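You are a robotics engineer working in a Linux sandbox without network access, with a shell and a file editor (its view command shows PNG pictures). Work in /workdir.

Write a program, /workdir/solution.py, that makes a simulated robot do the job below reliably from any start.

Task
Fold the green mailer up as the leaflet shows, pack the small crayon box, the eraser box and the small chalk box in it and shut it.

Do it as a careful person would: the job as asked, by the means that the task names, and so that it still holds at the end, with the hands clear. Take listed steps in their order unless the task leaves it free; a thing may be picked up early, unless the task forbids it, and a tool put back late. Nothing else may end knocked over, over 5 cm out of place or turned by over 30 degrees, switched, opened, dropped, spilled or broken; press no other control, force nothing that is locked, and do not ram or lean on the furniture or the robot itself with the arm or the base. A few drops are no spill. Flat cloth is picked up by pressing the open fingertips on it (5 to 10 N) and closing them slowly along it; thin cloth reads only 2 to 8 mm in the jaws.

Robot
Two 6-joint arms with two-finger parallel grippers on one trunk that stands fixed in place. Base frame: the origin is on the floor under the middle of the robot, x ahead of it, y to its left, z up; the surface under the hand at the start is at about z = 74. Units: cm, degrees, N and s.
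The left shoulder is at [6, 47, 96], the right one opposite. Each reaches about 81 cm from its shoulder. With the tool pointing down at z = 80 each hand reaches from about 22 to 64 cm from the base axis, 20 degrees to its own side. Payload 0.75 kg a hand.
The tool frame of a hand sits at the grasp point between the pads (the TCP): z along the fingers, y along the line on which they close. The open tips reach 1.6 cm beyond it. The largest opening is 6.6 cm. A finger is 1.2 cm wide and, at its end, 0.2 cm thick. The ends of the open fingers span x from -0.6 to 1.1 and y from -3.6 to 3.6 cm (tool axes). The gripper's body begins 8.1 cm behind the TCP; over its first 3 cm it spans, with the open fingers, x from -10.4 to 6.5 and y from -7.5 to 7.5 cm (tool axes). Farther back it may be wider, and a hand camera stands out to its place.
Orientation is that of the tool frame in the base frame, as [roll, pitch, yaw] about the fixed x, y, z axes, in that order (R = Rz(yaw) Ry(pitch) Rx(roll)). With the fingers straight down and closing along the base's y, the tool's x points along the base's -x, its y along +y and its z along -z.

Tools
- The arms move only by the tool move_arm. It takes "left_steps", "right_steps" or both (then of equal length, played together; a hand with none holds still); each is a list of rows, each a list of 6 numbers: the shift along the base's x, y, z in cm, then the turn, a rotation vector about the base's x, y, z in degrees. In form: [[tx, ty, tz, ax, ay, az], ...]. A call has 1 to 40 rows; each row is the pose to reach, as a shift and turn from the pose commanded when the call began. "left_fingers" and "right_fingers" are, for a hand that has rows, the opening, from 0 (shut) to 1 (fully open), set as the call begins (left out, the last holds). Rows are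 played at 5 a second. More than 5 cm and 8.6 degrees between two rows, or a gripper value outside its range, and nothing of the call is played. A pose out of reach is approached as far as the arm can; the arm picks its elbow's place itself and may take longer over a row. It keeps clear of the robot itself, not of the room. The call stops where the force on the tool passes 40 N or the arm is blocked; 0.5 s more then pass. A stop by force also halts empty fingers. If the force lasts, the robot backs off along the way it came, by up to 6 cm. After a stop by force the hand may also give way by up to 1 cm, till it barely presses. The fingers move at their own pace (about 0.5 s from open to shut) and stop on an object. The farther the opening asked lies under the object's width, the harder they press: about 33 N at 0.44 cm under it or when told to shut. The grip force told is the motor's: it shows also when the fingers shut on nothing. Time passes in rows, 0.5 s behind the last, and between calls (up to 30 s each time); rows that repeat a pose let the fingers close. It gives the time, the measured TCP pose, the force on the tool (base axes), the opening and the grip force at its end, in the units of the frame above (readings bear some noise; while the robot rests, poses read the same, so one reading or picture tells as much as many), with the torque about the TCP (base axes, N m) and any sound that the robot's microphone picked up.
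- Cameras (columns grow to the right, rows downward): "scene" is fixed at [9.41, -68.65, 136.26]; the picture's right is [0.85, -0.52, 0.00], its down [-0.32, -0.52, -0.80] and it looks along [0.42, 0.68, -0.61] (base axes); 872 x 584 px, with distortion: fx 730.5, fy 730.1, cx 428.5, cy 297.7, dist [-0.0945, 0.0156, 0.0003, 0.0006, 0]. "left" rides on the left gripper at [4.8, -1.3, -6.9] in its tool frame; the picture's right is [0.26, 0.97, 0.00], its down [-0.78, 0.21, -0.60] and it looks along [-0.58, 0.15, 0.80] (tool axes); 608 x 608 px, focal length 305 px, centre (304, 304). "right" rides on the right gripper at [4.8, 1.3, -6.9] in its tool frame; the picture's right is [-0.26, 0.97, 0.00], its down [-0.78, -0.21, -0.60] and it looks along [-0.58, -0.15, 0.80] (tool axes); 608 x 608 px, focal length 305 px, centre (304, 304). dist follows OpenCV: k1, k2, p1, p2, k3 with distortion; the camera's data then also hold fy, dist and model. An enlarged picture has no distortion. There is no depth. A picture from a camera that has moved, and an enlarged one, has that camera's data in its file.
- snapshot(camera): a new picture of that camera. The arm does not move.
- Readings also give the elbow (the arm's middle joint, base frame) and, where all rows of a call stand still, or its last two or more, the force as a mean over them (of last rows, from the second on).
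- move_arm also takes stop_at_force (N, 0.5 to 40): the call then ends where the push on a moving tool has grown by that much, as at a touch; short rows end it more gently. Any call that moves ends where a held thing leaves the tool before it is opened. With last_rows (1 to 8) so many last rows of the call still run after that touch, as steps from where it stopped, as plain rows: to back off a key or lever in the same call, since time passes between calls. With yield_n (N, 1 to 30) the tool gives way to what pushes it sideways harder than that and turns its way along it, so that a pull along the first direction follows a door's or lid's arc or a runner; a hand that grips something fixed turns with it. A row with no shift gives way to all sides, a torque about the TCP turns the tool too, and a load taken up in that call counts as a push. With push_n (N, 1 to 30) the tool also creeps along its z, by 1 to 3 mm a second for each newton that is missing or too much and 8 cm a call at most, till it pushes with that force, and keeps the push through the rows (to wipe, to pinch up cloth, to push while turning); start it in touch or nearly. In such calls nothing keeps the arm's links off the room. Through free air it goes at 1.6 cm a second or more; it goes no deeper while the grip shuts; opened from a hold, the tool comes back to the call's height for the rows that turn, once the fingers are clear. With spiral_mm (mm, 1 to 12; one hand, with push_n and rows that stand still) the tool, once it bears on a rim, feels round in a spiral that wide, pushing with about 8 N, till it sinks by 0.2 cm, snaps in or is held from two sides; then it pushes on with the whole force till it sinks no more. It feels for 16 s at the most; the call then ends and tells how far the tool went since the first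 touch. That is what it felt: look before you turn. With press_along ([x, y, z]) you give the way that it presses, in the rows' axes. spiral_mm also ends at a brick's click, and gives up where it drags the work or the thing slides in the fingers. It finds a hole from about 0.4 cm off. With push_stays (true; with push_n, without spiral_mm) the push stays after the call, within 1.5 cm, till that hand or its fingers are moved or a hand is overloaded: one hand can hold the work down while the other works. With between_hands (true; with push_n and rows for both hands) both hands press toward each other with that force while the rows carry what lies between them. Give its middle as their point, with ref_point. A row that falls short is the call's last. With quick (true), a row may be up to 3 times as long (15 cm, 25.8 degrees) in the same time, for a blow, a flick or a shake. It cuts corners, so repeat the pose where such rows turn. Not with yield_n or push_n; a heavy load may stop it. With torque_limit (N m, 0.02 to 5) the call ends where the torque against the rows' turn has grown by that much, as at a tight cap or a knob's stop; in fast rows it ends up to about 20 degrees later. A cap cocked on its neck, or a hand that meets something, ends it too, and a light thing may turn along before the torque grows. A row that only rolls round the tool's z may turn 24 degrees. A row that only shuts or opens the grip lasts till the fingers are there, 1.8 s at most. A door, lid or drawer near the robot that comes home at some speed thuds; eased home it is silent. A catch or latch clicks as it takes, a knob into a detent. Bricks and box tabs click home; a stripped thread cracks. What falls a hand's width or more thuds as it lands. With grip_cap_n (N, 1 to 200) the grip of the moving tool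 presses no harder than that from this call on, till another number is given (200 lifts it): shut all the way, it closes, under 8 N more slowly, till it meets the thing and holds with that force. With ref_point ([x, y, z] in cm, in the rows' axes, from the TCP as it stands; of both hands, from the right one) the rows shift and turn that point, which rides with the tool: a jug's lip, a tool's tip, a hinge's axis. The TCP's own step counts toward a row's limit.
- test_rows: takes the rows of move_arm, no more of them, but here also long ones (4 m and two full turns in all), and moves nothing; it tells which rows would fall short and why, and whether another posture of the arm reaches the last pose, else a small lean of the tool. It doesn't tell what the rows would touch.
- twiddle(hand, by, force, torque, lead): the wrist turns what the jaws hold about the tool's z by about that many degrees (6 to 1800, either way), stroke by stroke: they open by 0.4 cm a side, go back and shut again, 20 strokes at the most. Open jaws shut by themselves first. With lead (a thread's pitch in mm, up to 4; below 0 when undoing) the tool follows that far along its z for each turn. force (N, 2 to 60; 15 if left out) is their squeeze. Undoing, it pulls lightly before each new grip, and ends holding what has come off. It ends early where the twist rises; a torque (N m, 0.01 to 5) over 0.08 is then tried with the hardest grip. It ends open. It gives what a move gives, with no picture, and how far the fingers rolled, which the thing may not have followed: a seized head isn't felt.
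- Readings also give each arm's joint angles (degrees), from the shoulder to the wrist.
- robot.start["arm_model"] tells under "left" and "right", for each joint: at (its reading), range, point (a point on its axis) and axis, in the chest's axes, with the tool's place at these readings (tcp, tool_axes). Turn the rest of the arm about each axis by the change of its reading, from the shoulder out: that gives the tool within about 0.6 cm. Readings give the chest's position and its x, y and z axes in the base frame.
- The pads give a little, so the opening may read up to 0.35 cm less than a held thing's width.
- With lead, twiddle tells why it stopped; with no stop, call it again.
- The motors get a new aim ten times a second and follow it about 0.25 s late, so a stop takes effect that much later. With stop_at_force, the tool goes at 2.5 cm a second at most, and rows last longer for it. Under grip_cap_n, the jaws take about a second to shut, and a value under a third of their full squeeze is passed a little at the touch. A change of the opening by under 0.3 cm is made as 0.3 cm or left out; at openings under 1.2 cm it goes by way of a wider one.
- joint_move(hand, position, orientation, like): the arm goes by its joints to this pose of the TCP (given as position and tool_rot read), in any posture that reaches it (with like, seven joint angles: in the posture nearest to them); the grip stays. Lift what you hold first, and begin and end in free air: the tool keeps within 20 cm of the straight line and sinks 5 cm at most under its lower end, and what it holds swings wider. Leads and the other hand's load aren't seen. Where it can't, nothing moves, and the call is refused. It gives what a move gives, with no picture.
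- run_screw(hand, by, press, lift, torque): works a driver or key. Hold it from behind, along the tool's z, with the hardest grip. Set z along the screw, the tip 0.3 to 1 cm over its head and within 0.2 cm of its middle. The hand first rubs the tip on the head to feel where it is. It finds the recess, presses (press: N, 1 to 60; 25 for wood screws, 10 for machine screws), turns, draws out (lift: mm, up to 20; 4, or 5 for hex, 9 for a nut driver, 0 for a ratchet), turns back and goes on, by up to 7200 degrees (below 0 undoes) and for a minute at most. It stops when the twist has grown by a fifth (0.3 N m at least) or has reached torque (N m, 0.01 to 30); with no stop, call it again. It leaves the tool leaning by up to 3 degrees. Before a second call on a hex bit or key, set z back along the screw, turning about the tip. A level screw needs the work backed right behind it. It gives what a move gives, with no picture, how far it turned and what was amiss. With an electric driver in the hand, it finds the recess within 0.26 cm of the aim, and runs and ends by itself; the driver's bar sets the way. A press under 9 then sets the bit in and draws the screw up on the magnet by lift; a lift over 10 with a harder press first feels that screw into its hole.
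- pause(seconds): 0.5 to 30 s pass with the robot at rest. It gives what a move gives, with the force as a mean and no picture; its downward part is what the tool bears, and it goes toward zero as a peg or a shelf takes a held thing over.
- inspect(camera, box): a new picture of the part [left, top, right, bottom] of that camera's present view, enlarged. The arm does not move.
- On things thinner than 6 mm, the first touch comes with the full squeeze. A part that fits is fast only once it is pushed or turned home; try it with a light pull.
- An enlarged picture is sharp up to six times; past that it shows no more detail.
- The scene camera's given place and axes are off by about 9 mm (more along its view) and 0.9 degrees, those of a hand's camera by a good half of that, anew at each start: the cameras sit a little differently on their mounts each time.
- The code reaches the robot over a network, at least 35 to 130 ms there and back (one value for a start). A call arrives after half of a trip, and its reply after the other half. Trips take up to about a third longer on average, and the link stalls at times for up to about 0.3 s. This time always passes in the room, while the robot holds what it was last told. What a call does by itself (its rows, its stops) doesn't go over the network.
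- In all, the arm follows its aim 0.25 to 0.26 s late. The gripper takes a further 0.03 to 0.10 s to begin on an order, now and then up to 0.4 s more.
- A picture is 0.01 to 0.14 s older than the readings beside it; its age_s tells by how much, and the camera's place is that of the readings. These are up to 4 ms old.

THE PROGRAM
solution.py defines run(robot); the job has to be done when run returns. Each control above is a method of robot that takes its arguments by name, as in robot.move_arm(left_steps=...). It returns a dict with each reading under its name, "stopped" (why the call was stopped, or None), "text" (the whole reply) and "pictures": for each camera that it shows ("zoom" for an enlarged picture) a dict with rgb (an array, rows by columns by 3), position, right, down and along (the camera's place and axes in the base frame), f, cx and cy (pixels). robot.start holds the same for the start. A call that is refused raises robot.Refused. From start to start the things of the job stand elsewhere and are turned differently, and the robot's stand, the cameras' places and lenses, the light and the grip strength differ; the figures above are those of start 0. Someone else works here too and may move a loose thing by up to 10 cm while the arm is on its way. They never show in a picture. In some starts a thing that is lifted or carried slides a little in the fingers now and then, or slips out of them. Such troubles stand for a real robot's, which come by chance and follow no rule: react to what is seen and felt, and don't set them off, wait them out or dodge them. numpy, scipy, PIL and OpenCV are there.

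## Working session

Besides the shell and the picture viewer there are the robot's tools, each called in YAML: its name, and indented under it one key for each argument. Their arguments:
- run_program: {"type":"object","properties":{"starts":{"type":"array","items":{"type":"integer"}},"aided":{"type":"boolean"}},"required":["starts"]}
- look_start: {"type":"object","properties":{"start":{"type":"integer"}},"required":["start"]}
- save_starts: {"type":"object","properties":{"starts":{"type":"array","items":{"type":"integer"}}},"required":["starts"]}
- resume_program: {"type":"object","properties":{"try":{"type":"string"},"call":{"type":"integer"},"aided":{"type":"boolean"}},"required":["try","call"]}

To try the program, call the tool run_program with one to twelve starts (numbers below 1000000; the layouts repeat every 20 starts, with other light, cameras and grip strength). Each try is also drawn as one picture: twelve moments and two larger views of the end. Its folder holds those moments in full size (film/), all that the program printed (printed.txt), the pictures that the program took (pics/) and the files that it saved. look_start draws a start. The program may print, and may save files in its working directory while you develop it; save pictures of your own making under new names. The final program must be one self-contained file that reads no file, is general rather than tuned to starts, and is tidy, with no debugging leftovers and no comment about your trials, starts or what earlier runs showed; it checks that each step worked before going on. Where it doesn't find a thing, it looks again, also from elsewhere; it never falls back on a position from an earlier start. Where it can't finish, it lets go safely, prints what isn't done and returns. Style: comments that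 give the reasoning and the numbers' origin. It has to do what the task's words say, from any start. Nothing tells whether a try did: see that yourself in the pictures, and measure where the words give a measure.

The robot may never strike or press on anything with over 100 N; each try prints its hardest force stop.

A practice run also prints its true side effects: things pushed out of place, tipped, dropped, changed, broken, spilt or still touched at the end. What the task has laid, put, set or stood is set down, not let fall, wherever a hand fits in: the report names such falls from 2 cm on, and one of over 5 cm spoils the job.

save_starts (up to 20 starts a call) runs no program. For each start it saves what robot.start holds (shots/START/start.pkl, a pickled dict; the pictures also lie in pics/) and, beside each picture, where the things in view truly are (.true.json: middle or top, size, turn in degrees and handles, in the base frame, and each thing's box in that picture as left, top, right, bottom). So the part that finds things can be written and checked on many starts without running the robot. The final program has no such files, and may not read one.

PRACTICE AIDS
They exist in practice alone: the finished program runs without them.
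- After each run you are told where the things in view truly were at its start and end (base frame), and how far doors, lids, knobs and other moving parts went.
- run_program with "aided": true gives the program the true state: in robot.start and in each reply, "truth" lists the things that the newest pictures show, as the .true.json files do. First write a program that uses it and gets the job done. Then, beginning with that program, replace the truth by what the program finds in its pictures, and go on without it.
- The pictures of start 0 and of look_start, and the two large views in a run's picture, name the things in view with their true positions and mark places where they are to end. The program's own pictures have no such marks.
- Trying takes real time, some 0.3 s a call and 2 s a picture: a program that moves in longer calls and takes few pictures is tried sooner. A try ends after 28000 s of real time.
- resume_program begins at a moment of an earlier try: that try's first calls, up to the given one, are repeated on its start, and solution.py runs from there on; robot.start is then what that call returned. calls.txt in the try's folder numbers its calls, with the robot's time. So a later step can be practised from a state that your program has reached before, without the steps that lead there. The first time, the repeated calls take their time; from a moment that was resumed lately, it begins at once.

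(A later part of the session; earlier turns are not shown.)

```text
truly, parts that move: green mailer left outer wall turns from 90 (shut) to 0 (open) degrees: -0 at the start, -0.1 to 90.5 on the way, 89.5 at the end; green mailer front wall turns from 90 (shut) to 0 (open) degrees: 0 at the start, 0 to 143.4 on the way, 89.2 at the end; green mailer back wall turns from 90 (shut) to 0 (open) degrees: -0 at the start, -0 to 138.2 on the way, 91.3 at the end; green mailer left back ear turns from 90 (shut) to 0 (open) degrees: 0 at the start, -1.2 to 131.7 on the way, 89.4 at the end; green mailer left front ear turns from 90 (shut) to 0 (open) degrees: -0 at the start, -14.5 to 156.3 on the way, 89.4 at the end; green mailer left wall top turns from 90 (shut) to 0 (open) degrees: -0 at the start, -0 to 99.4 on the way, 93.9 at the end; green mailer left inner wall turns from 90 (shut) to 0 (open) degrees: -0 at the start, -0.1 to 110.9 on the way, 85.4 at the end; green mailer lid turns from 90 (shut) to 0 (open) degrees: -0 at the start, -2.8 to 91.4 on the way, 91.4 at the end
The mailer is folded, packed and shut.

start 339: the program ran to its end; ended at 996 s after 527 calls; force stops 0; side effects: none; picture: runs/115_start339/film.png
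truly, at the start (base frame, cm): green mailer middle [39.3, -16.8, 74.1], turned 45.0 degrees; small crayon box middle [35.0, 14.8, 75.2], turned 126.0 degrees; green mailer inside top [39.0, -16.6, 74.3], turned 45.0 degrees; eraser box middle [42.2, 19.5, 75.2], turned 126.0 degrees; small chalk box middle [48.9, 23.9, 75.2], turned 126.0 degrees; green mailer back wall middle [33.6, -11.1, 74.1], turned to -0.0 degrees (shut 90.0, open 0.0); green mailer right outer wall middle [48.0, -8.2, 74.1], turned to -0.0 degrees (shut 90.0, open 0.0); green mailer right back ear middle [41.7, -3.3, 74.1], turned to 0.0 degrees (shut 90.0, open 0.0); green mailer front wall middle [45.0, -22.5, 74.1], turned to 0.0 degrees (shut 90.0, open 0.0); green mailer right wall top middle [50.3, -5.9, 74.1], turned to -0.0 degrees (shut 90.0, open 0.0); green mailer right front ear middle [52.8, -14.5, 74.1], turned to -0.0 degrees (shut 90.0, open 0.0); green mailer lid middle [28.0, -5.6, 74.1], turned to -0.0 degrees (shut 90.0, open 0.0); green mailer left back ear middle [25.8, -19.2, 74.1], turned to 0.0 degrees (shut 90.0, open 0.0); green mailer right lid wing middle [35.3, 1.8, 74.1], turned to 0.0 degrees (shut 90.0, open 0.0); green mailer left outer wall middle [30.6, -25.5, 74.1], turned to -0.0 degrees (shut 90.0, open 0.0); green mailer right inner wall middle [52.5, -3.7, 74.1], turned to -0.0 degrees (shut 90.0, open 0.0)
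truly, at the end (base frame, cm): green mailer left wall top middle [30.8, -2.4, 79.9], turned to 93.8 degrees (shut 90.0, open 0.0); green mailer right wall top middle [36.3, -19.6, 79.9], turned to 93.7 degrees (shut 90.0, open 0.0); green mailer left outer wall middle [30.7, -2.0, 77.1], turned to 89.5 degrees (shut 90.0, open 0.0); green mailer right outer wall middle [36.4, -19.9, 77.1], turned to 89.5 degrees (shut 90.0, open 0.0); green mailer left inner wall middle [30.9, -2.7, 77.1], turned to 85.5 degrees (shut 90.0, open 0.0); green mailer right inner wall middle [36.2, -19.2, 77.1], turned to 85.6 degrees (shut 90.0, open 0.0); green mailer left lid wing middle [31.2, -3.3, 77.6], turned to 95.4 degrees (shut 90.0, open 0.0); green mailer right lid wing middle [36.1, -18.6, 77.6], turned to 94.9 degrees (shut 90.0, open 0.0); green mailer lid middle [33.6, -11.0, 79.7], turned to 91.4 degrees (shut 90.0, open 0.0); supply tray middle [42.2, 19.5, 74.5], turned 123.0 degrees; green mailer back wall middle [38.4, -9.4, 77.1], turned to 91.3 degrees (shut 90.0, open 0.0); green mailer tuck flap middle [28.9, -12.4, 76.9], turned to 88.2 degrees (shut 90.0, open 0.0); green mailer front wall middle [28.6, -12.5, 77.0], turned to 89.1 degrees (shut 90.0, open 0.0); day cup middle [46.0, -57.4, 75.5], turned -90.0 degrees; day cup middle [53.0, -55.3, 75.5], turned -90.0 degrees; timer battery middle [61.0, -56.7, 76.9], turned -90.0 degrees
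truly, parts that move: green mailer back wall turns from 90 (shut) to 0 (open) degrees: -0 at the start, -0 to 139 on the way, 91.3 at the end; green mailer right outer wall turns from 90 (shut) to 0 (open) degrees: -0 at the start, -0 to 90.5 on the way, 89.5 at the end; green mailer right back ear turns from 90 (shut) to 0 (open) degrees: 0 at the start, -21.5 to 133.8 on the way, 89.4 at the end; green mailer front wall turns from 90 (shut) to 0 (open) degrees: 0 at the start, 0 to 143.3 on the way, 89.1 at the end; green mailer right wall top turns from 90 (shut) to 0 (open) degrees: -0 at the start, -0 to 97.1 on the way, 93.7 at the end; green mailer right front ear turns from 90 (shut) to 0 (open) degrees: -0 at the start, -14.4 to 151.7 on the way, 89.4 at the end; green mailer lid turns from 90 (shut) to 0 (open) degrees: -0 at the start, -2 to 91.4 on the way, 91.4 at the end; green mailer left back ear turns from 90 (shut) to 0 (open) degrees: 0 at the start, -1.1 to 133.2 on the way, 89.4 at the end
The mailer is folded, packed and shut.
```

```bash
cd /workdir; ls; ls src dev; wc -l src/*; cat runs/115_start307/printed.txt | head -30; ls runs/115_start307/pics | wc -l; tail -150 runs/115_start307/calls.txt | cut -c1-160 | head -60
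```

```text
dev
old
pics
runs
shots
solution.py
src
start0
tab.py
tab2.py
dev:
__pycache__
allmap.py
build.py
cal1.py
cal2.py
cal_005_start17.pkl
cal_005_start2.pkl
col.py
dv.py
ed.py
ends.py
ex.py
fing.py
fing2.py
fit.py
h_cage.py
harness_full.py
inside.py
kin.py
lag.py
lay.py
lg
lib0.py
lk.py
ls
model.py
mont.py
pic.py
py
rect.py
rect2.py
reg.py
shape.py
t_ears.py
t_find.py
t_items.py
top.py
top2.py
vw.py

src:
__pycache__
a_geometry.py
b_mailer.py
c_vision.py
d_hands.py
e_rig.py
f_survey.py
g_work.py
h_walls.py
i_sides.py
j_items.py
k_pack.py
l_close.py
z_run.py
      0 src/__pycache__
    148 src/a_geometry.py
    100 src/b_mailer.py
    295 src/c_vision.py
    145 src/d_hands.py
    110 src/e_rig.py
     80 src/f_survey.py
    171 src/g_work.py
    221 src/h_walls.py
    215 src/i_sides.py
     84 src/j_items.py
    279 src/k_pack.py
    181 src/l_close.py
     60 src/z_run.py
   2089 total
Trouble at 'pack the eraser box': the eraser box is not in the mailer
Trouble at 'pack the eraser box': the eraser box is not in the mailer
Trouble at 'pack the eraser box': the eraser box is not in the mailer
Trouble at 'pack the eraser box': the eraser box is not in the mailer
Trouble at 'pack the eraser box': the eraser box is not in the mailer
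Trouble at 'pack the eraser box': the eraser box is not in the mailer
Not done: pack the eraser box; pack the chalk box; pack the crayon box; leave the wings room beside the boxes; fold the left wing in; fold the right wing in; fold the tuck; shut the lid
426
416 767.0 s move_arm
417 767.0 s snapshot
418 776.1 s move_arm
419 776.1 s snapshot
420 776.3 s snapshot
421 776.4 s snapshot
422 785.3 s move_arm
423 785.4 s snapshot
424 785.5 s snapshot
425 785.6 s snapshot
426 787.9 s move_arm
427 789.2 s move_arm
428 790.2 s move_arm
429 791.3 s move_arm
430 791.4 s snapshot
431 791.5 s snapshot
432 797.2 s move_arm
433 797.2 s snapshot
434 799.4 s move_arm
435 799.5 s snapshot
436 802.2 s move_arm
437 802.2 s snapshot
438 805.1 s move_arm
439 805.2 s snapshot
440 807.3 s move_arm
441 807.3 s snapshot
442 810.2 s move_arm
443 810.3 s snapshot
444 813.5 s move_arm
445 815.9 s move_arm
446 816.0 s snapshot
447 819.2 s move_arm
448 820.0 s move_arm
449 822.3 s move_arm
450 822.4 s snapshot
451 825.6 s move_arm
452 827.0 s move_arm
453 828.7 s move_arm
454 828.7 s snapshot
455 837.6 s move_arm
456 837.7 s snapshot
457 837.8 s snapshot
458 837.9 s snapshot
459 846.9 s move_arm
460 846.9 s snapshot
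461 847.0 s snapshot
462 847.1 s snapshot
463 849.4 s move_arm
464 850.8 s move_arm
465 851.7 s move_arm
466 852.8 s move_arm
467 852.9 s snapshot
468 853.0 s snapshot
469 858.6 s move_arm
470 858.7 s snapshot
471 860.7 s move_arm
472 860.8 s snapshot
473 863.5 s move_arm
474 863.5 s snapshot
475 866.4 s move_armwc: src/__pycache__: Is a directory
```

View /workdir/runs/115_start307/film.png

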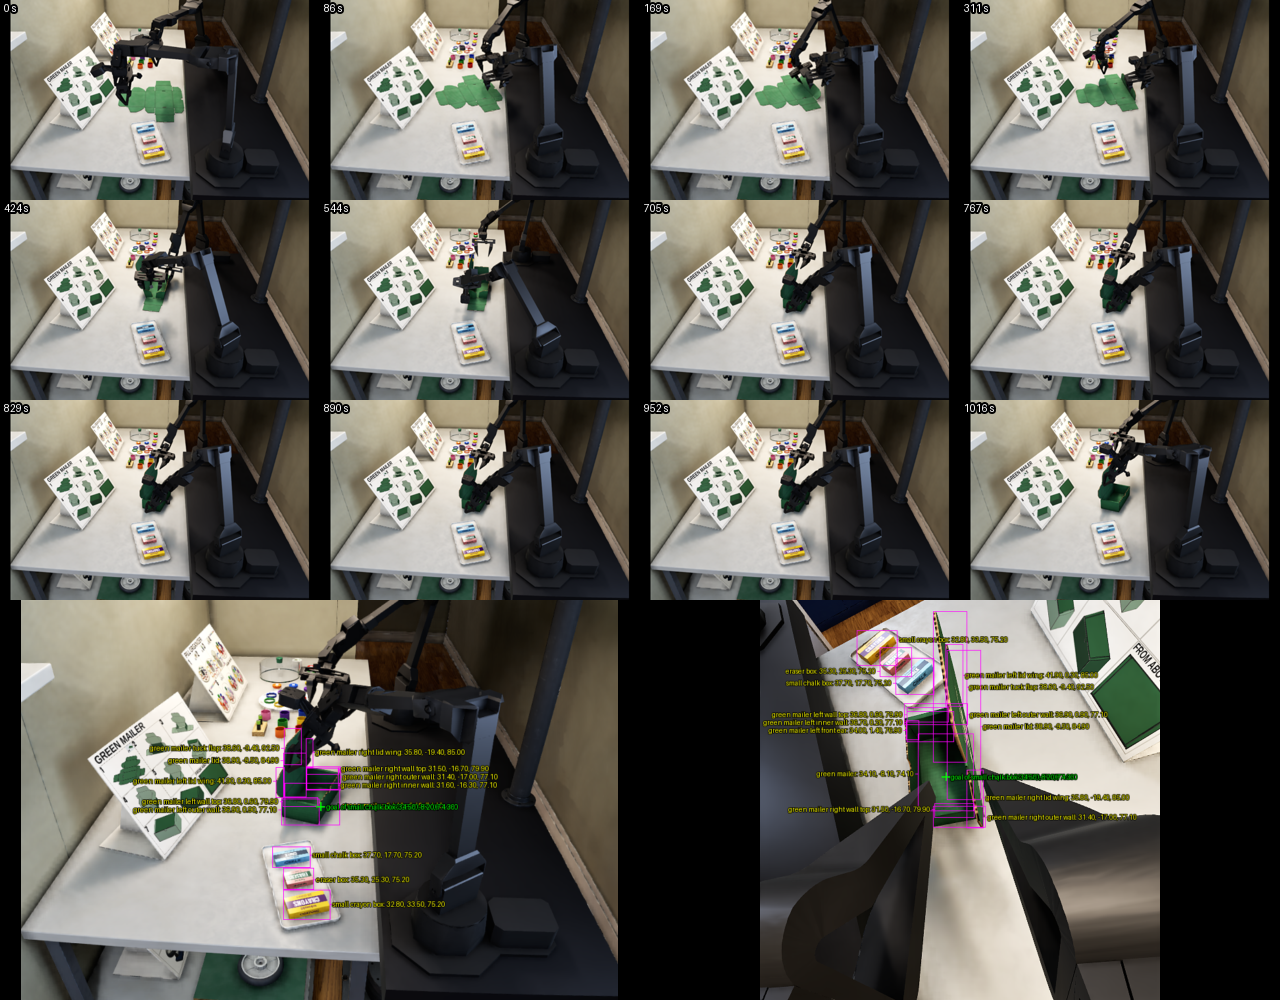

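View /workdir/runs/115_start317/film.png

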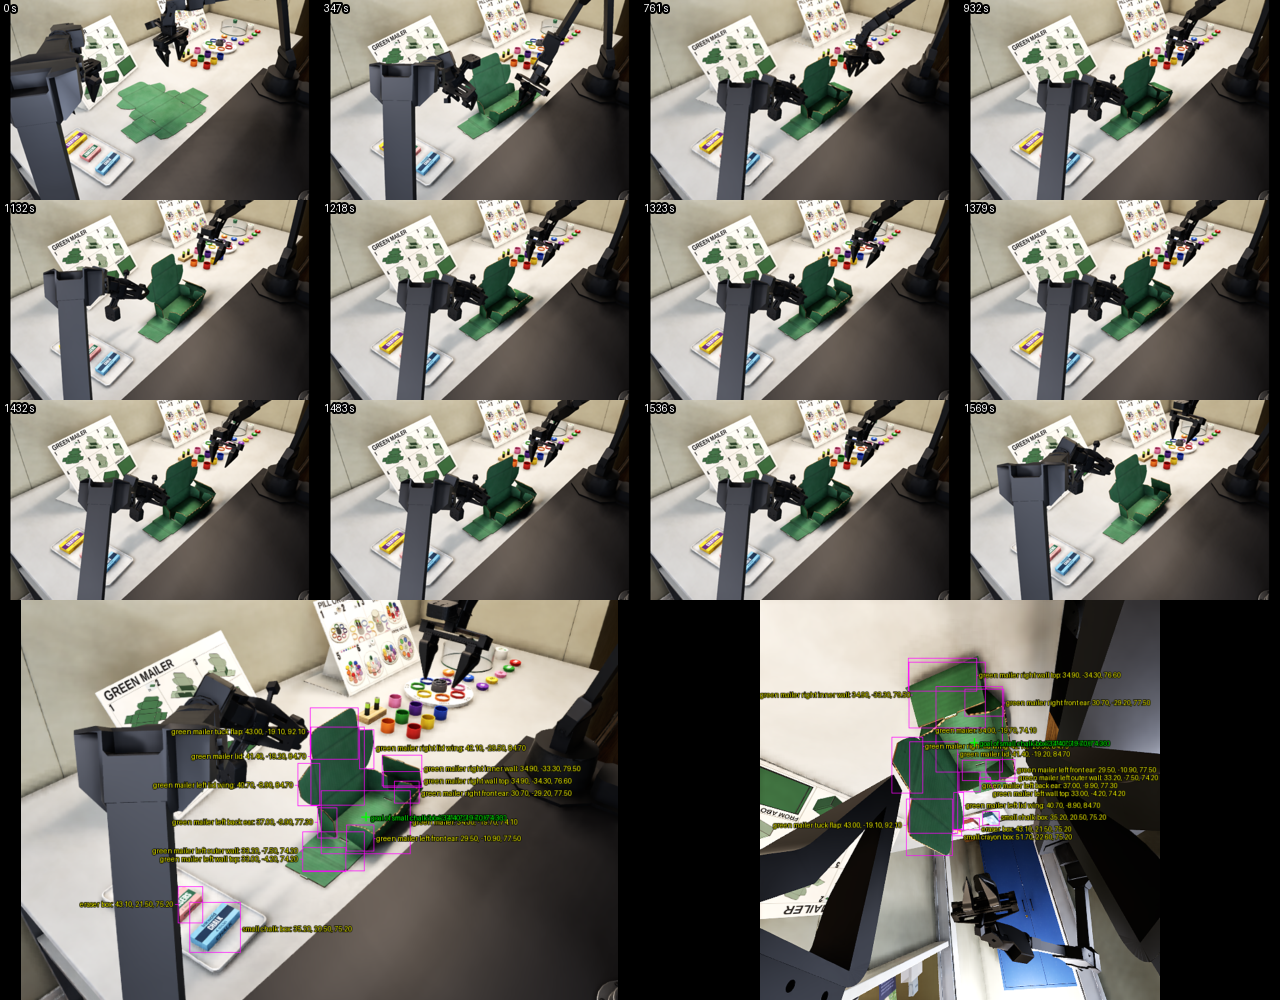

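```bash
cd /workdir; cat src/j_items.py src/k_pack.py src/z_run.py
```

```text
from i_sides import *

# ----------------------------------------------------------------------------------------------
# Seeing the three small boxes
# ----------------------------------------------------------------------------------------------
# A box's axes: origin in the middle of its underside, x across, y along it. Its colour is a sector
# of tints: (hue, spread about it, least strength). The last three say where the fingertips let it go in
# the mailer: at which x, rolled by how much (so that the outer finger's back clears the side wall), and
# how high. No finger fits beside the middle box, so it is let go as it enters between the others.

Item = namedtuple("Item", "name size colour x roll height")

ITEMS = (
    Item("eraser box", (4.2, 6.2, 1.6), (-5, 20, 0.08), 4.6, -14, 1.5),
    Item("chalk box", (3.6, 8.4, 1.6), (152, 25, 0.1), -5.0, 14, 1.45),
    Item("crayon box", (5.0, 9.0, 1.7), (-85, 14, 0.25), -0.3, 0, 2.25),
)

CUBE = np.array([(x, y, z) for z in (0, 1) for x, y in ((-0.5, -0.5), (0.5, -0.5), (0.5, 0.5), (-0.5, 0.5))])
TRAY_FLOOR = TABLE + 0.4


def table_tint(view):
    """The camera's colour cast, from the pale table."""
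    pale = (view.bright > 110) & (np.abs(view.tint).max(2) < 0.25)
    return np.median(view.tint[pale], 0) if pale.any() else np.zeros(2)


class ItemViews:
    """Some views with their votes for one box's colour. Dark things have no vote: they may hide the box."""

    def __init__(self, item, views, cast, darkest=45):
        self.item, self.views, self.votes, self.on_pale = item, views, [], []
        hue, spread, least = item.colour
        for view in views:
            # Where the picture is burnt out, it has no cast either.
            tint = view.tint - cast * (view.rgb.min(2, keepdims=True) < 245)
            along, across = np.moveaxis(tint @ rz(hue)[:2, :2], 2, 0)
            own = (along > least) & (np.abs(across) < 0.02 + along * np.tan(np.radians(spread))) & (view.bright > darkest)
            self.votes.append(np.where(own, 1.0, -1.0 * (view.bright > 75)))
            self.on_pale.append(np.where(own | (np.hypot(along, across) < 0.12), self.votes[-1], 0))

    def shares(self, pose):
        """For each view, the shares of the box's silhouette that vote for and against it, and its size in
        pixels. The printed band along the top is left out."""
        body, band, out = pose(CUBE * self.item.size), pose(CUBE[4:] * self.item.size * (0.48, 1, 1)), []
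        for view, vote in zip(self.views, self.votes):
            if view.depth(body).min() < 1.5:
                continue
            hull, strip = (cv2.convexHull(np.round(view.project(P) * 16).astype(np.int32)) for P in (body, band))
            mask = np.zeros(vote.shape, np.uint8)
            cv2.fillConvexPoly(mask, hull, 1, shift=4)
            cv2.fillConvexPoly(mask, strip, 0, shift=4)
            inside, area = vote[mask > 0], cv2.contourArea(hull) / 256 - cv2.contourArea(strip) / 256 + 1
            out.append((np.sum(inside > 0) / area, np.sum(inside < 0) / area, area))
        return np.array(out or [(0, 0, 1)])

    def fit(self, pose, spread):
        """The pose near `pose` that takes in most votes, and the share of the box that is then seen. `spread`
        gives the likely shifts and turns in the box's own axes; going that far costs 1 % of the silhouette."""
        free = np.flatnonzero(spread)
        sizes = self.shares(pose)[:, 2].mean()

        def moved(x):
            return pose @ nudge(np.eye(6)[free].T @ (x * np.take(spread, free)))

        def cost(x):
            pro, contra, area = self.shares(moved(x)).T
            return 0.01 * x @ x - (pro - contra) @ area / sizes

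        x = np.zeros(len(free))
        for size in (1, -0.5, 0.2):
            simplex = np.vstack([x, x + size * np.eye(len(x))])
            x = minimize(cost, x, method="Nelder-Mead", options=dict(initial_simplex=simplex, xatol=0.02, fatol=0.002)).x
        return moved(x), self.shares(moved(x))[:, 0].max()

    def find(self):
        """The box as it lies flat anywhere in view, and the share of it that is seen. It shows as two
        stripes of its colour on the pale tray or table, which tells it from the gloss on the wooden floor."""
        stripes = [(CUBE[:4, :2] * (0.3, 1) + (x, 0)) * self.item.size[:2] for x in (-0.35, 0.35)]
        pose, share = match(self.views, self.on_pale, TRAY_FLOOR + 1.3, stripes, range(0, 180, 10))
        if share < 0.2:
            return pose, 0.0
        return self.fit(Pose((*pose.p[:2], TRAY_FLOOR), pose.R), (1, 1, 0.2, 0, 0, 10))
from j_items import *

# ----------------------------------------------------------------------------------------------
# Packing: the right hand holds the lid, the left lays the boxes side by side on the bottom
# ----------------------------------------------------------------------------------------------

# As far from the tray as the left arm reaches into the mailer.
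PACKING = on_table(33.5, -9.2, -107)

# Leaning to the front by LEAN, the gripper fits between lid and front wall when its tip is at y = LANE.
LEAN, LANE = 29, 0.6

# The way in from the left, and the place from which the hand's camera sees the whole bottom.
BESIDE = Pose((-21, -3, 9), rx(LEAN + 7) @ CAM_FRONT)
OVER = Pose((-1.5, 0.3, 9), rx(LEAN + 4) @ CAM_FRONT)

LOOKOUTS = [Pose(p, rx(-lean) @ DOWN) for *p, lean in (
    (33, 20, 96, 0), (45, 20, 96, 0), (32, 34, 95, 0), (30, 8, 100, 25), (41, 8, 100, 25), (50, 30, 92, 0))]


def grasp(lean, roll):
    """Across the middle of the box, 1 cm over its underside. Rolled, one finger is higher, and has to stay on the box."""
    return Pose((0, 0, 0.9 if roll else 1.05), ry(roll) @ rx(lean) @ CAM_FRONT)


def swing_to(work, goal, fingers=None):
    hand = work.hands["left"]
    work.move({"left": hand.swing(hand.aim, goal)}, fingers, free=True)


def seek(work, item):
    """Looks from more and more places till the box is seen well, and returns its pose.
    Beyond the arm's reach stand other things of like colours."""
    views = []
    for lookout in LOOKOUTS:
        swing_to(work, lookout, {"left": FULL_OPENING})
        views.append(work.view("left"))
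        work.cast = table_tint(views[0])
        pose, share = ItemViews(item, views[-2:], work.cast).find()
        log("seek", item.name, pose.p, pose.yaw, share)
        if share > 0.6 and np.linalg.norm(pose.p - shoulder("left")) < 85:
            return pose


def plan_grasp(hand, pose):
    """The box's pose, turned end for end if need be, and the grasp's lean and roll. A roll adds 4 cm of reach."""
    ends = sorted((pose, pose @ Pose(R=rz(180))), key=lambda p: wrist_distance("left", p @ grasp(LEAN, 0)))
    for roll, lean, end in product((0, 12, -12), (LEAN, 20, 12, 36, 4, 45), ends):
        tip = end @ grasp(lean, roll)
        if all(hand.reaches(p) for p in (tip, backed(tip, 9), tip.shifted(0, 0, 6))):
            return end, lean, roll
    raise Trouble("a box lies out of reach")


def gaps_beside(work, item, pose, view):
    """The free room (up to 5 cm) at the middle of the box's two long sides, before another box's colour shows."""
    out = np.arange(0.1, 5.05, 0.1)
    x, y = np.meshgrid(out + item.size[0] / 2, np.arange(-1.2, 1.25, 0.2))
    others = [ItemViews(other, [view], work.cast).votes[0] for other in ITEMS if other != item and other not in work.laid]
    gaps = []
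    for s in (-1, 1):
        uv = view.project(pose(np.dstack([s * x, y, np.full_like(x, item.size[2])])))
        taken = binary_opening(sum((sample(votes, uv) > 0.5 for votes in others), 0 * x), np.ones((4, 4)))
        gaps.append(min(out[taken.any(0)], default=5.0))
    return gaps


def slide_box(work, touch, slide):
    """The shut fingertips, just above `touch`, press on a box's top with 4 N and draw it along (base frame)."""
    hand = work.hands["left"]
    work.move({"left": touch.shifted(slide / 3 - (0, 0, hand.depth(4)))}, step=0.7)
    for _ in range(2):
        # The stretched arm gives about 1 cm before the box begins to slide.
        missing = np.clip(touch.p + slide - hand.tip.p, -2, 2) * (1, 1, 0)
        work.move({"left": hand.aim.shifted(missing)}, step=0.7)
    work.move({"left": hand.tip.shifted(0, 0, 1)}, step=1)


def opening_for(work, item, pose, view):
    """A finger is 0.5 cm thick at the level of the box's top, and should pass 0.25 cm or more from both boxes.
    A box that lies closer to its neighbour is slid away from it."""
    hand, (before, beyond) = work.hands["left"], gaps_beside(work, item, pose, view)
    log("gaps", before, beyond)
    if min(before, beyond) > 1.05:
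        return min(item.size[0] + 2 * min(before - 0.75, beyond - 0.75, 1), FULL_OPENING)
    touch = Pose(pose((0, 0, item.size[2])), hand.aim.R)
    work.move({"left": [touch.shifted(0, 0, z) for z in (4, 1)]}, {"left": 0}, step=1.5, free=True)
    slide_box(work, touch, pose.R[:, 0] * np.clip((beyond - before) / 2, -2, 2))
    work.move({"left": backed(hand.aim, 9)}, step=2, free=True)
    raise Trouble(f"the {item.name} had to be slid away from its neighbour")


def pick(work, item, pose):
    """Closes in on the box in three stages, with a look before each, as it may have been moved.
    Returns the hand's pose, and the box's pose in the hand."""
    hand = work.hands["left"]
    pose, lean, roll = plan_grasp(hand, pose)
    swing_to(work, backed(pose @ grasp(lean, roll), 9), {"left": FULL_OPENING})
    for distance, most in ((3.5, 2.0), (0, 0.8), (0, 0.6)):
        view = work.view("left")
        seen, share = ItemViews(item, [view], work.cast).fit(pose, (1, 1, 0.15, 0, 0, 8))
        log("pick", distance, pose.inv()(seen.p), wrap(seen.yaw - pose.yaw), share, "off", truth_off(item.name, seen))
        if share < 0.3 or not near(seen, pose, most, 12):
            work.move({"left": backed(hand.aim, max(0, 86 - hand.aim.p[2]))}, step=2, free=True)
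            raise Trouble(f"the {item.name} is not where it was")
        pose = Pose((*seen.p[:2], np.clip(seen.p[2], TABLE, TRAY_FLOOR + 0.3)), seen.R)
        fingers = {"left": min(opening_for(work, item, pose, view), item.size[0] + (1.2 if roll else 2))} if distance else None
        work.move({"left": backed(pose @ grasp(lean, roll), distance)}, fingers, step=1.5, free=True)
    # 15 N holds the box, yet lets it swivel between the pads as it is laid down.
    work.move({"left": hand.aim}, {"left": 0}, rest=5, grip_cap_n=15)
    work.holding["left"] = item.name
    return hand.aim, grasp(lean, roll).inv()


def in_hand(work, item, held):
    """The box's pose in the hand, from its picture; it can only have slid or swivelled between the pads."""
    hand = work.hands["left"]
    check(abs(hand.opening - item.size[0]) < 0.5, f"the {item.name} is not in the fingers")
    seen, share = ItemViews(item, [work.view("left")], work.cast).fit(hand.tip @ held, (0.1, 1.5, 0.7, 15, 2, 2))
    log("in hand", (held.inv() @ hand.tip.inv() @ seen).p, rotvec((held.inv() @ hand.tip.inv() @ seen).R), share)
    return hand.tip.inv() @ seen if share > 0.5 else held


def in_lane(x, y, z, roll):
    return Pose((x, y, z), ry(roll) @ rx(LEAN) @ CAM_FRONT)


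def raised(pose, height):
    """Higher up the hand leans more, so that the gripper's bracket passes in front of the tuck's edge."""
    return Pose(pose.p + (0, 0, height), rx(min(height, 7)) @ pose.R)


def leave_mailer(work):
    tip = work.at("left")
    if tip.p[0] > -12:
        up = raised(tip, max(0, 9 - tip.p[2])).shifted(np.clip(tip.p[0], -4.3, 4.3) - tip.p[0], 0, 0)
        work.go({"left": [up, Pose((*BESIDE.p[:2], up.p[2]), BESIDE.R)]}, step=2, free=True)


def set_down(work, item, goal):
    """From 3 cm over `goal` the hand lowers the box, making up for what the arm trails, and lets it go."""
    work.go({"left": goal.shifted(work.lag("left", 0.5) * (1, 1, 0) + (0, 0, 0.4))}, step=1)
    work.go({"left": work.at("left").shifted(np.clip(goal.p[0] - work.tip("left").p[0], -0.6, 0.6), 0, -0.4)}, step=1)
    work.holding.pop("left", None)
    work.go({"left": work.at("left").shifted(0, 0, max(0, -0.1 - work.lag("left", 2)[2]))}, {"left": item.size[0] + 0.4}, rest=3)


def lay_in(work, item, held):
    width, length, _ = item.size

    def laid(held):
        # The tuck needs 0.3 cm at the front wall, and the hand ends up to 0.5 cm nearer to that than it aims.
        ahead = held.inv().p[1]
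        y = np.clip(LANE - ahead, length / 2 - 4.05, 5 - length / 2) + ahead
        return in_lane(item.x, y, item.height, item.roll)

    def height_to_clear(held):
        """By how much the hand has to be raised for the box to pass 0.8 cm over the rim."""
        return 6.8 + 7 - (raised(laid(held), 7) @ held)(CUBE * item.size)[:, 2].min()

    beside = Pose((*BESIDE.p[:2], item.height + height_to_clear(held)), BESIDE.R)
    swing_to(work, PACKING @ beside)
    work.hold("right", "lid", PACKING)
    held = in_hand(work, item, held)
    goal, over = laid(held), height_to_clear(held)
    check(abs(goal.p[1] - LANE) < 0.7 and over < 9.5, f"the {item.name} has slid in the fingers")
    try:
        high = Pose((*beside.p[:2], goal.p[2] + over), beside.R)
        work.go({"left": [high, raised(goal, over).shifted(0, -0.2, 0)]}, free=True)
        check(abs(work.hands["left"].opening - width) < 0.5, f"the {item.name} has slipped out of the fingers")
        work.go({"left": [raised(goal, z) for z in (over - 0.5, 3)]}, step=1.5)
        check(work.lag("left", 3)[2] > -1, f"the {item.name} caught on the rim")
        set_down(work, item, goal)
    finally:
        leave_mailer(work)


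def put_back(work, tip):
    """Sets a box down again where it was taken, feeling for the tray, as it may hang lower in the fingers now."""
    hand = work.hands["left"]
    work.holding.pop("left", None)
    if hand.opening > 1:
        swing_to(work, tip.shifted(0, 0, 6))
        work.move({"left": tip.shifted(0, 0, 0.2)}, step=1)
        work.move({"left": hand.tip}, {"left": min(hand.opening + 1.5, FULL_OPENING)}, rest=3)
    work.move({"left": hand.tip.shifted(0, 0, max(0, 84 - hand.tip.p[2]))}, step=2, free=True)


def look_inside(work):
    """For each box, the places (a 1 mm grid at the height of their tops) where the mailer's inside shows its colour."""
    swing_to(work, work.box @ BESIDE, {"left": FULL_OPENING})
    work.go({"left": OVER}, free=True)
    view = work.view("left")
    leave_mailer(work)
    grid = np.moveaxis(np.mgrid[-8.4:8.45:0.1, -5:5.05:0.1, 1.75:2][..., 0], 0, -1)
    # The mailer's walls cast deep shadows, and no black finger is in the way here: so dark colours count too.
    uv = view.project(work.box(grid))
    shown = {item: sample(ItemViews(item, [view], work.cast, 18).votes[0], uv) > 0.5 for item in ITEMS}
    return {item: grid[binary_opening(mask, np.ones((3, 3)))] for item, mask in shown.items()}


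def take(work, item, pose):
    # The gripper needs 15 cm between the box and the tip of the lid's left wing.
    short = 15 - np.linalg.norm((pose.p - work.box((-13.1, 6, 0)))[:2])
    if short > 0:
        work.hold("right", "lid", PACKING.shifted(0, -min(short + 1.5, 14), 0))
    tip, held = pick(work, item, pose)
    try:
        check(abs(work.hands["left"].opening - item.size[0]) < 0.5, f"the fingers missed the {item.name}")
        work.move({"left": tip.shifted(0, 0, 6)}, step=2, free=True)
        lay_in(work, item, held)
    except Trouble:
        put_back(work, tip)
        raise


def lay_anew(work, item):
    """A box that has slipped and fallen into the mailer is taken up and set down in its place,
    if it lies so that a finger fits on each side of it."""
    lane = {other: top[np.abs(top[:, 1] - LANE) < 0.6, 0] for other, top in look_inside(work).items()}
    own, others = lane.pop(item), np.concatenate([*lane.values(), (-8.4, 8.4)])
    left, right = np.percentile(own, (1, 99)) if len(own) > 100 else (-9, 9)
    log("anew", left, right, len(own), others.min(), others.max())
    if right - left > 5.4 or np.any((left - 0.9 < others) & (others < right + 0.9)):
        return
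    x, opening = (left + right) / 2, right - left + 1.2
    tip, goal = in_lane(x, LANE, 0.9, -2.6 * x), in_lane(item.x, LANE, item.height - 0.1, item.roll)
    work.go({"left": [raised(tip, z) for z in (7, 2)]}, {"left": opening}, step=2, free=True)
    work.go({"left": tip}, step=1)
    work.go({"left": tip}, {"left": 0}, rest=5, grip_cap_n=15)
    if abs(work.hands["left"].opening - item.size[0]) < 0.5:
        work.go({"left": [raised(tip, 3), raised(goal, 3)]}, step=1.5, free=True)
        set_down(work, item, goal)
    else:
        work.go({"left": tip}, {"left": opening}, rest=3)
    leave_mailer(work)


def pack(work, item):
    """A box that is found nowhere outside may have fallen into the mailer at an earlier attempt.
    If the fingers have let it go in there, it is in, even where the shadow hides it."""
    work.hold("right", "lid", PACKING)
    work.approach("left", sided("left", WATCH), FULL_OPENING)
    pose = seek(work, item)
    if pose is not None:
        take(work, item, pose)
        work.laid.add(item)
    elif item in work.laid:
        return
    else:
        lay_anew(work, item)
    tops = look_inside(work)
    log("inside", [(i.name, len(t), np.percentile(t[:, 0], (1, 99)) if len(t) else 0) for i, t in tops.items()])
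    check(len(tops[item]) > 6 * item.size[0] * item.size[1], f"the {item.name} is not in the mailer")


def slide_needed(item, top):
    """The wings come down as far in as x = 7.4, and the tuck at y = -4.7. The front wall hides a box's front
    end, so that is reckoned from its back end, which the picture shows 0.15 cm too far back."""
    (left, _, _), (right, back, _) = np.percentile(top, (1, 99), axis=0)
    return vec(6.7 - right if right > 7.45 else -6.7 - left if left < -7.45 else 0,
               min(5.3 - back, 1.5) if back - item.size[1] < -4.45 else 0, 0)


def make_room(work):
    """A box that lies in the way of a wing or of the tuck is slid aside under a pressing fingertip."""
    for _ in range(3):
        work.hold("right", "lid", PACKING)
        tops = {item: t[np.abs(t - np.median(t, 0))[:, 0] < item.size[0]]
                for item, t in look_inside(work).items() if len(t) > 300}
        slide, top = max(((slide_needed(*k), k[1]) for k in tops.items()), key=lambda k: k[0] @ k[0], default=(vec(0), None))
        log("room", slide, [np.percentile(t, (1, 99), axis=0)[:, :2].T.ravel()[[0, 1, 3]] for t in tops.values()])
        if not slide.any():
            return
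        x = np.clip(top[:, 0].mean(), -6, 6)
        touch = in_lane(x, LANE - 0.3 - slide[1] / 2, 1.75, -2.6 * x)
        work.go({"left": [raised(touch, z) for z in (7, 1)]}, {"left": 0}, step=2, free=True)
        slide_box(work, work.box @ touch, work.box.R @ slide)
        leave_mailer(work)
from l_close import *

# ----------------------------------------------------------------------------------------------
# The job, in the leaflet's order
# ----------------------------------------------------------------------------------------------


def find_mailer(work):
    work.box = survey(work)


STEPS = [
    ("find the flat mailer", find_mailer),
    ("fold the front wall up", raise_front),
    ("fold the back wall up", raise_back),
    ("fold the left ears in", fold_ears, "left"),
    ("fold the right ears in", fold_ears, "right"),
    ("roll the right side wall", fold_side, "right"),
    ("roll the left side wall", fold_side, "left"),
    *((f"pack the {item.name}", pack, item) for item in ITEMS),
    ("leave the wings room beside the boxes", make_room),
    ("fold the left wing in", fold_wing, "left"),
    ("fold the right wing in", fold_wing, "right"),
    ("fold the tuck", fold_tuck),
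    ("shut the lid", shut_lid),
]


def attempt(work, name, step, *arguments):
    """Each step first looks at what is left of it, so it can be begun again after trouble,
    which includes a picture that gives a fit nothing to work on."""
    for again in range(6):
        try:
            if again and work.box:
                work.recover()
            step(work, *arguments)
            return True
        except (Trouble, ValueError, cv2.error) as trouble:
            log("TROUBLE", trouble)
            print(f"Trouble at '{name}': {trouble}")
            stop_here()
    return False


def give_up(work, steps):
    try:
        if work.box:
            work.withdraw()
        work.move({s: hand.tip.shifted(0, 0, max(0, 98 - hand.tip.p[2])) for s, hand in work.hands.items()}, step=2)
    except Trouble as trouble:
        print("The hands may not be clear:", trouble)
    print("Not done:", "; ".join(name for name, *_ in steps))


def run(robot):
    work = Work(robot)
    for k, step in enumerate(STEPS):
        if not attempt(work, *step):
            return give_up(work, STEPS[k:])
    print("The mailer is folded, packed and shut.")
```

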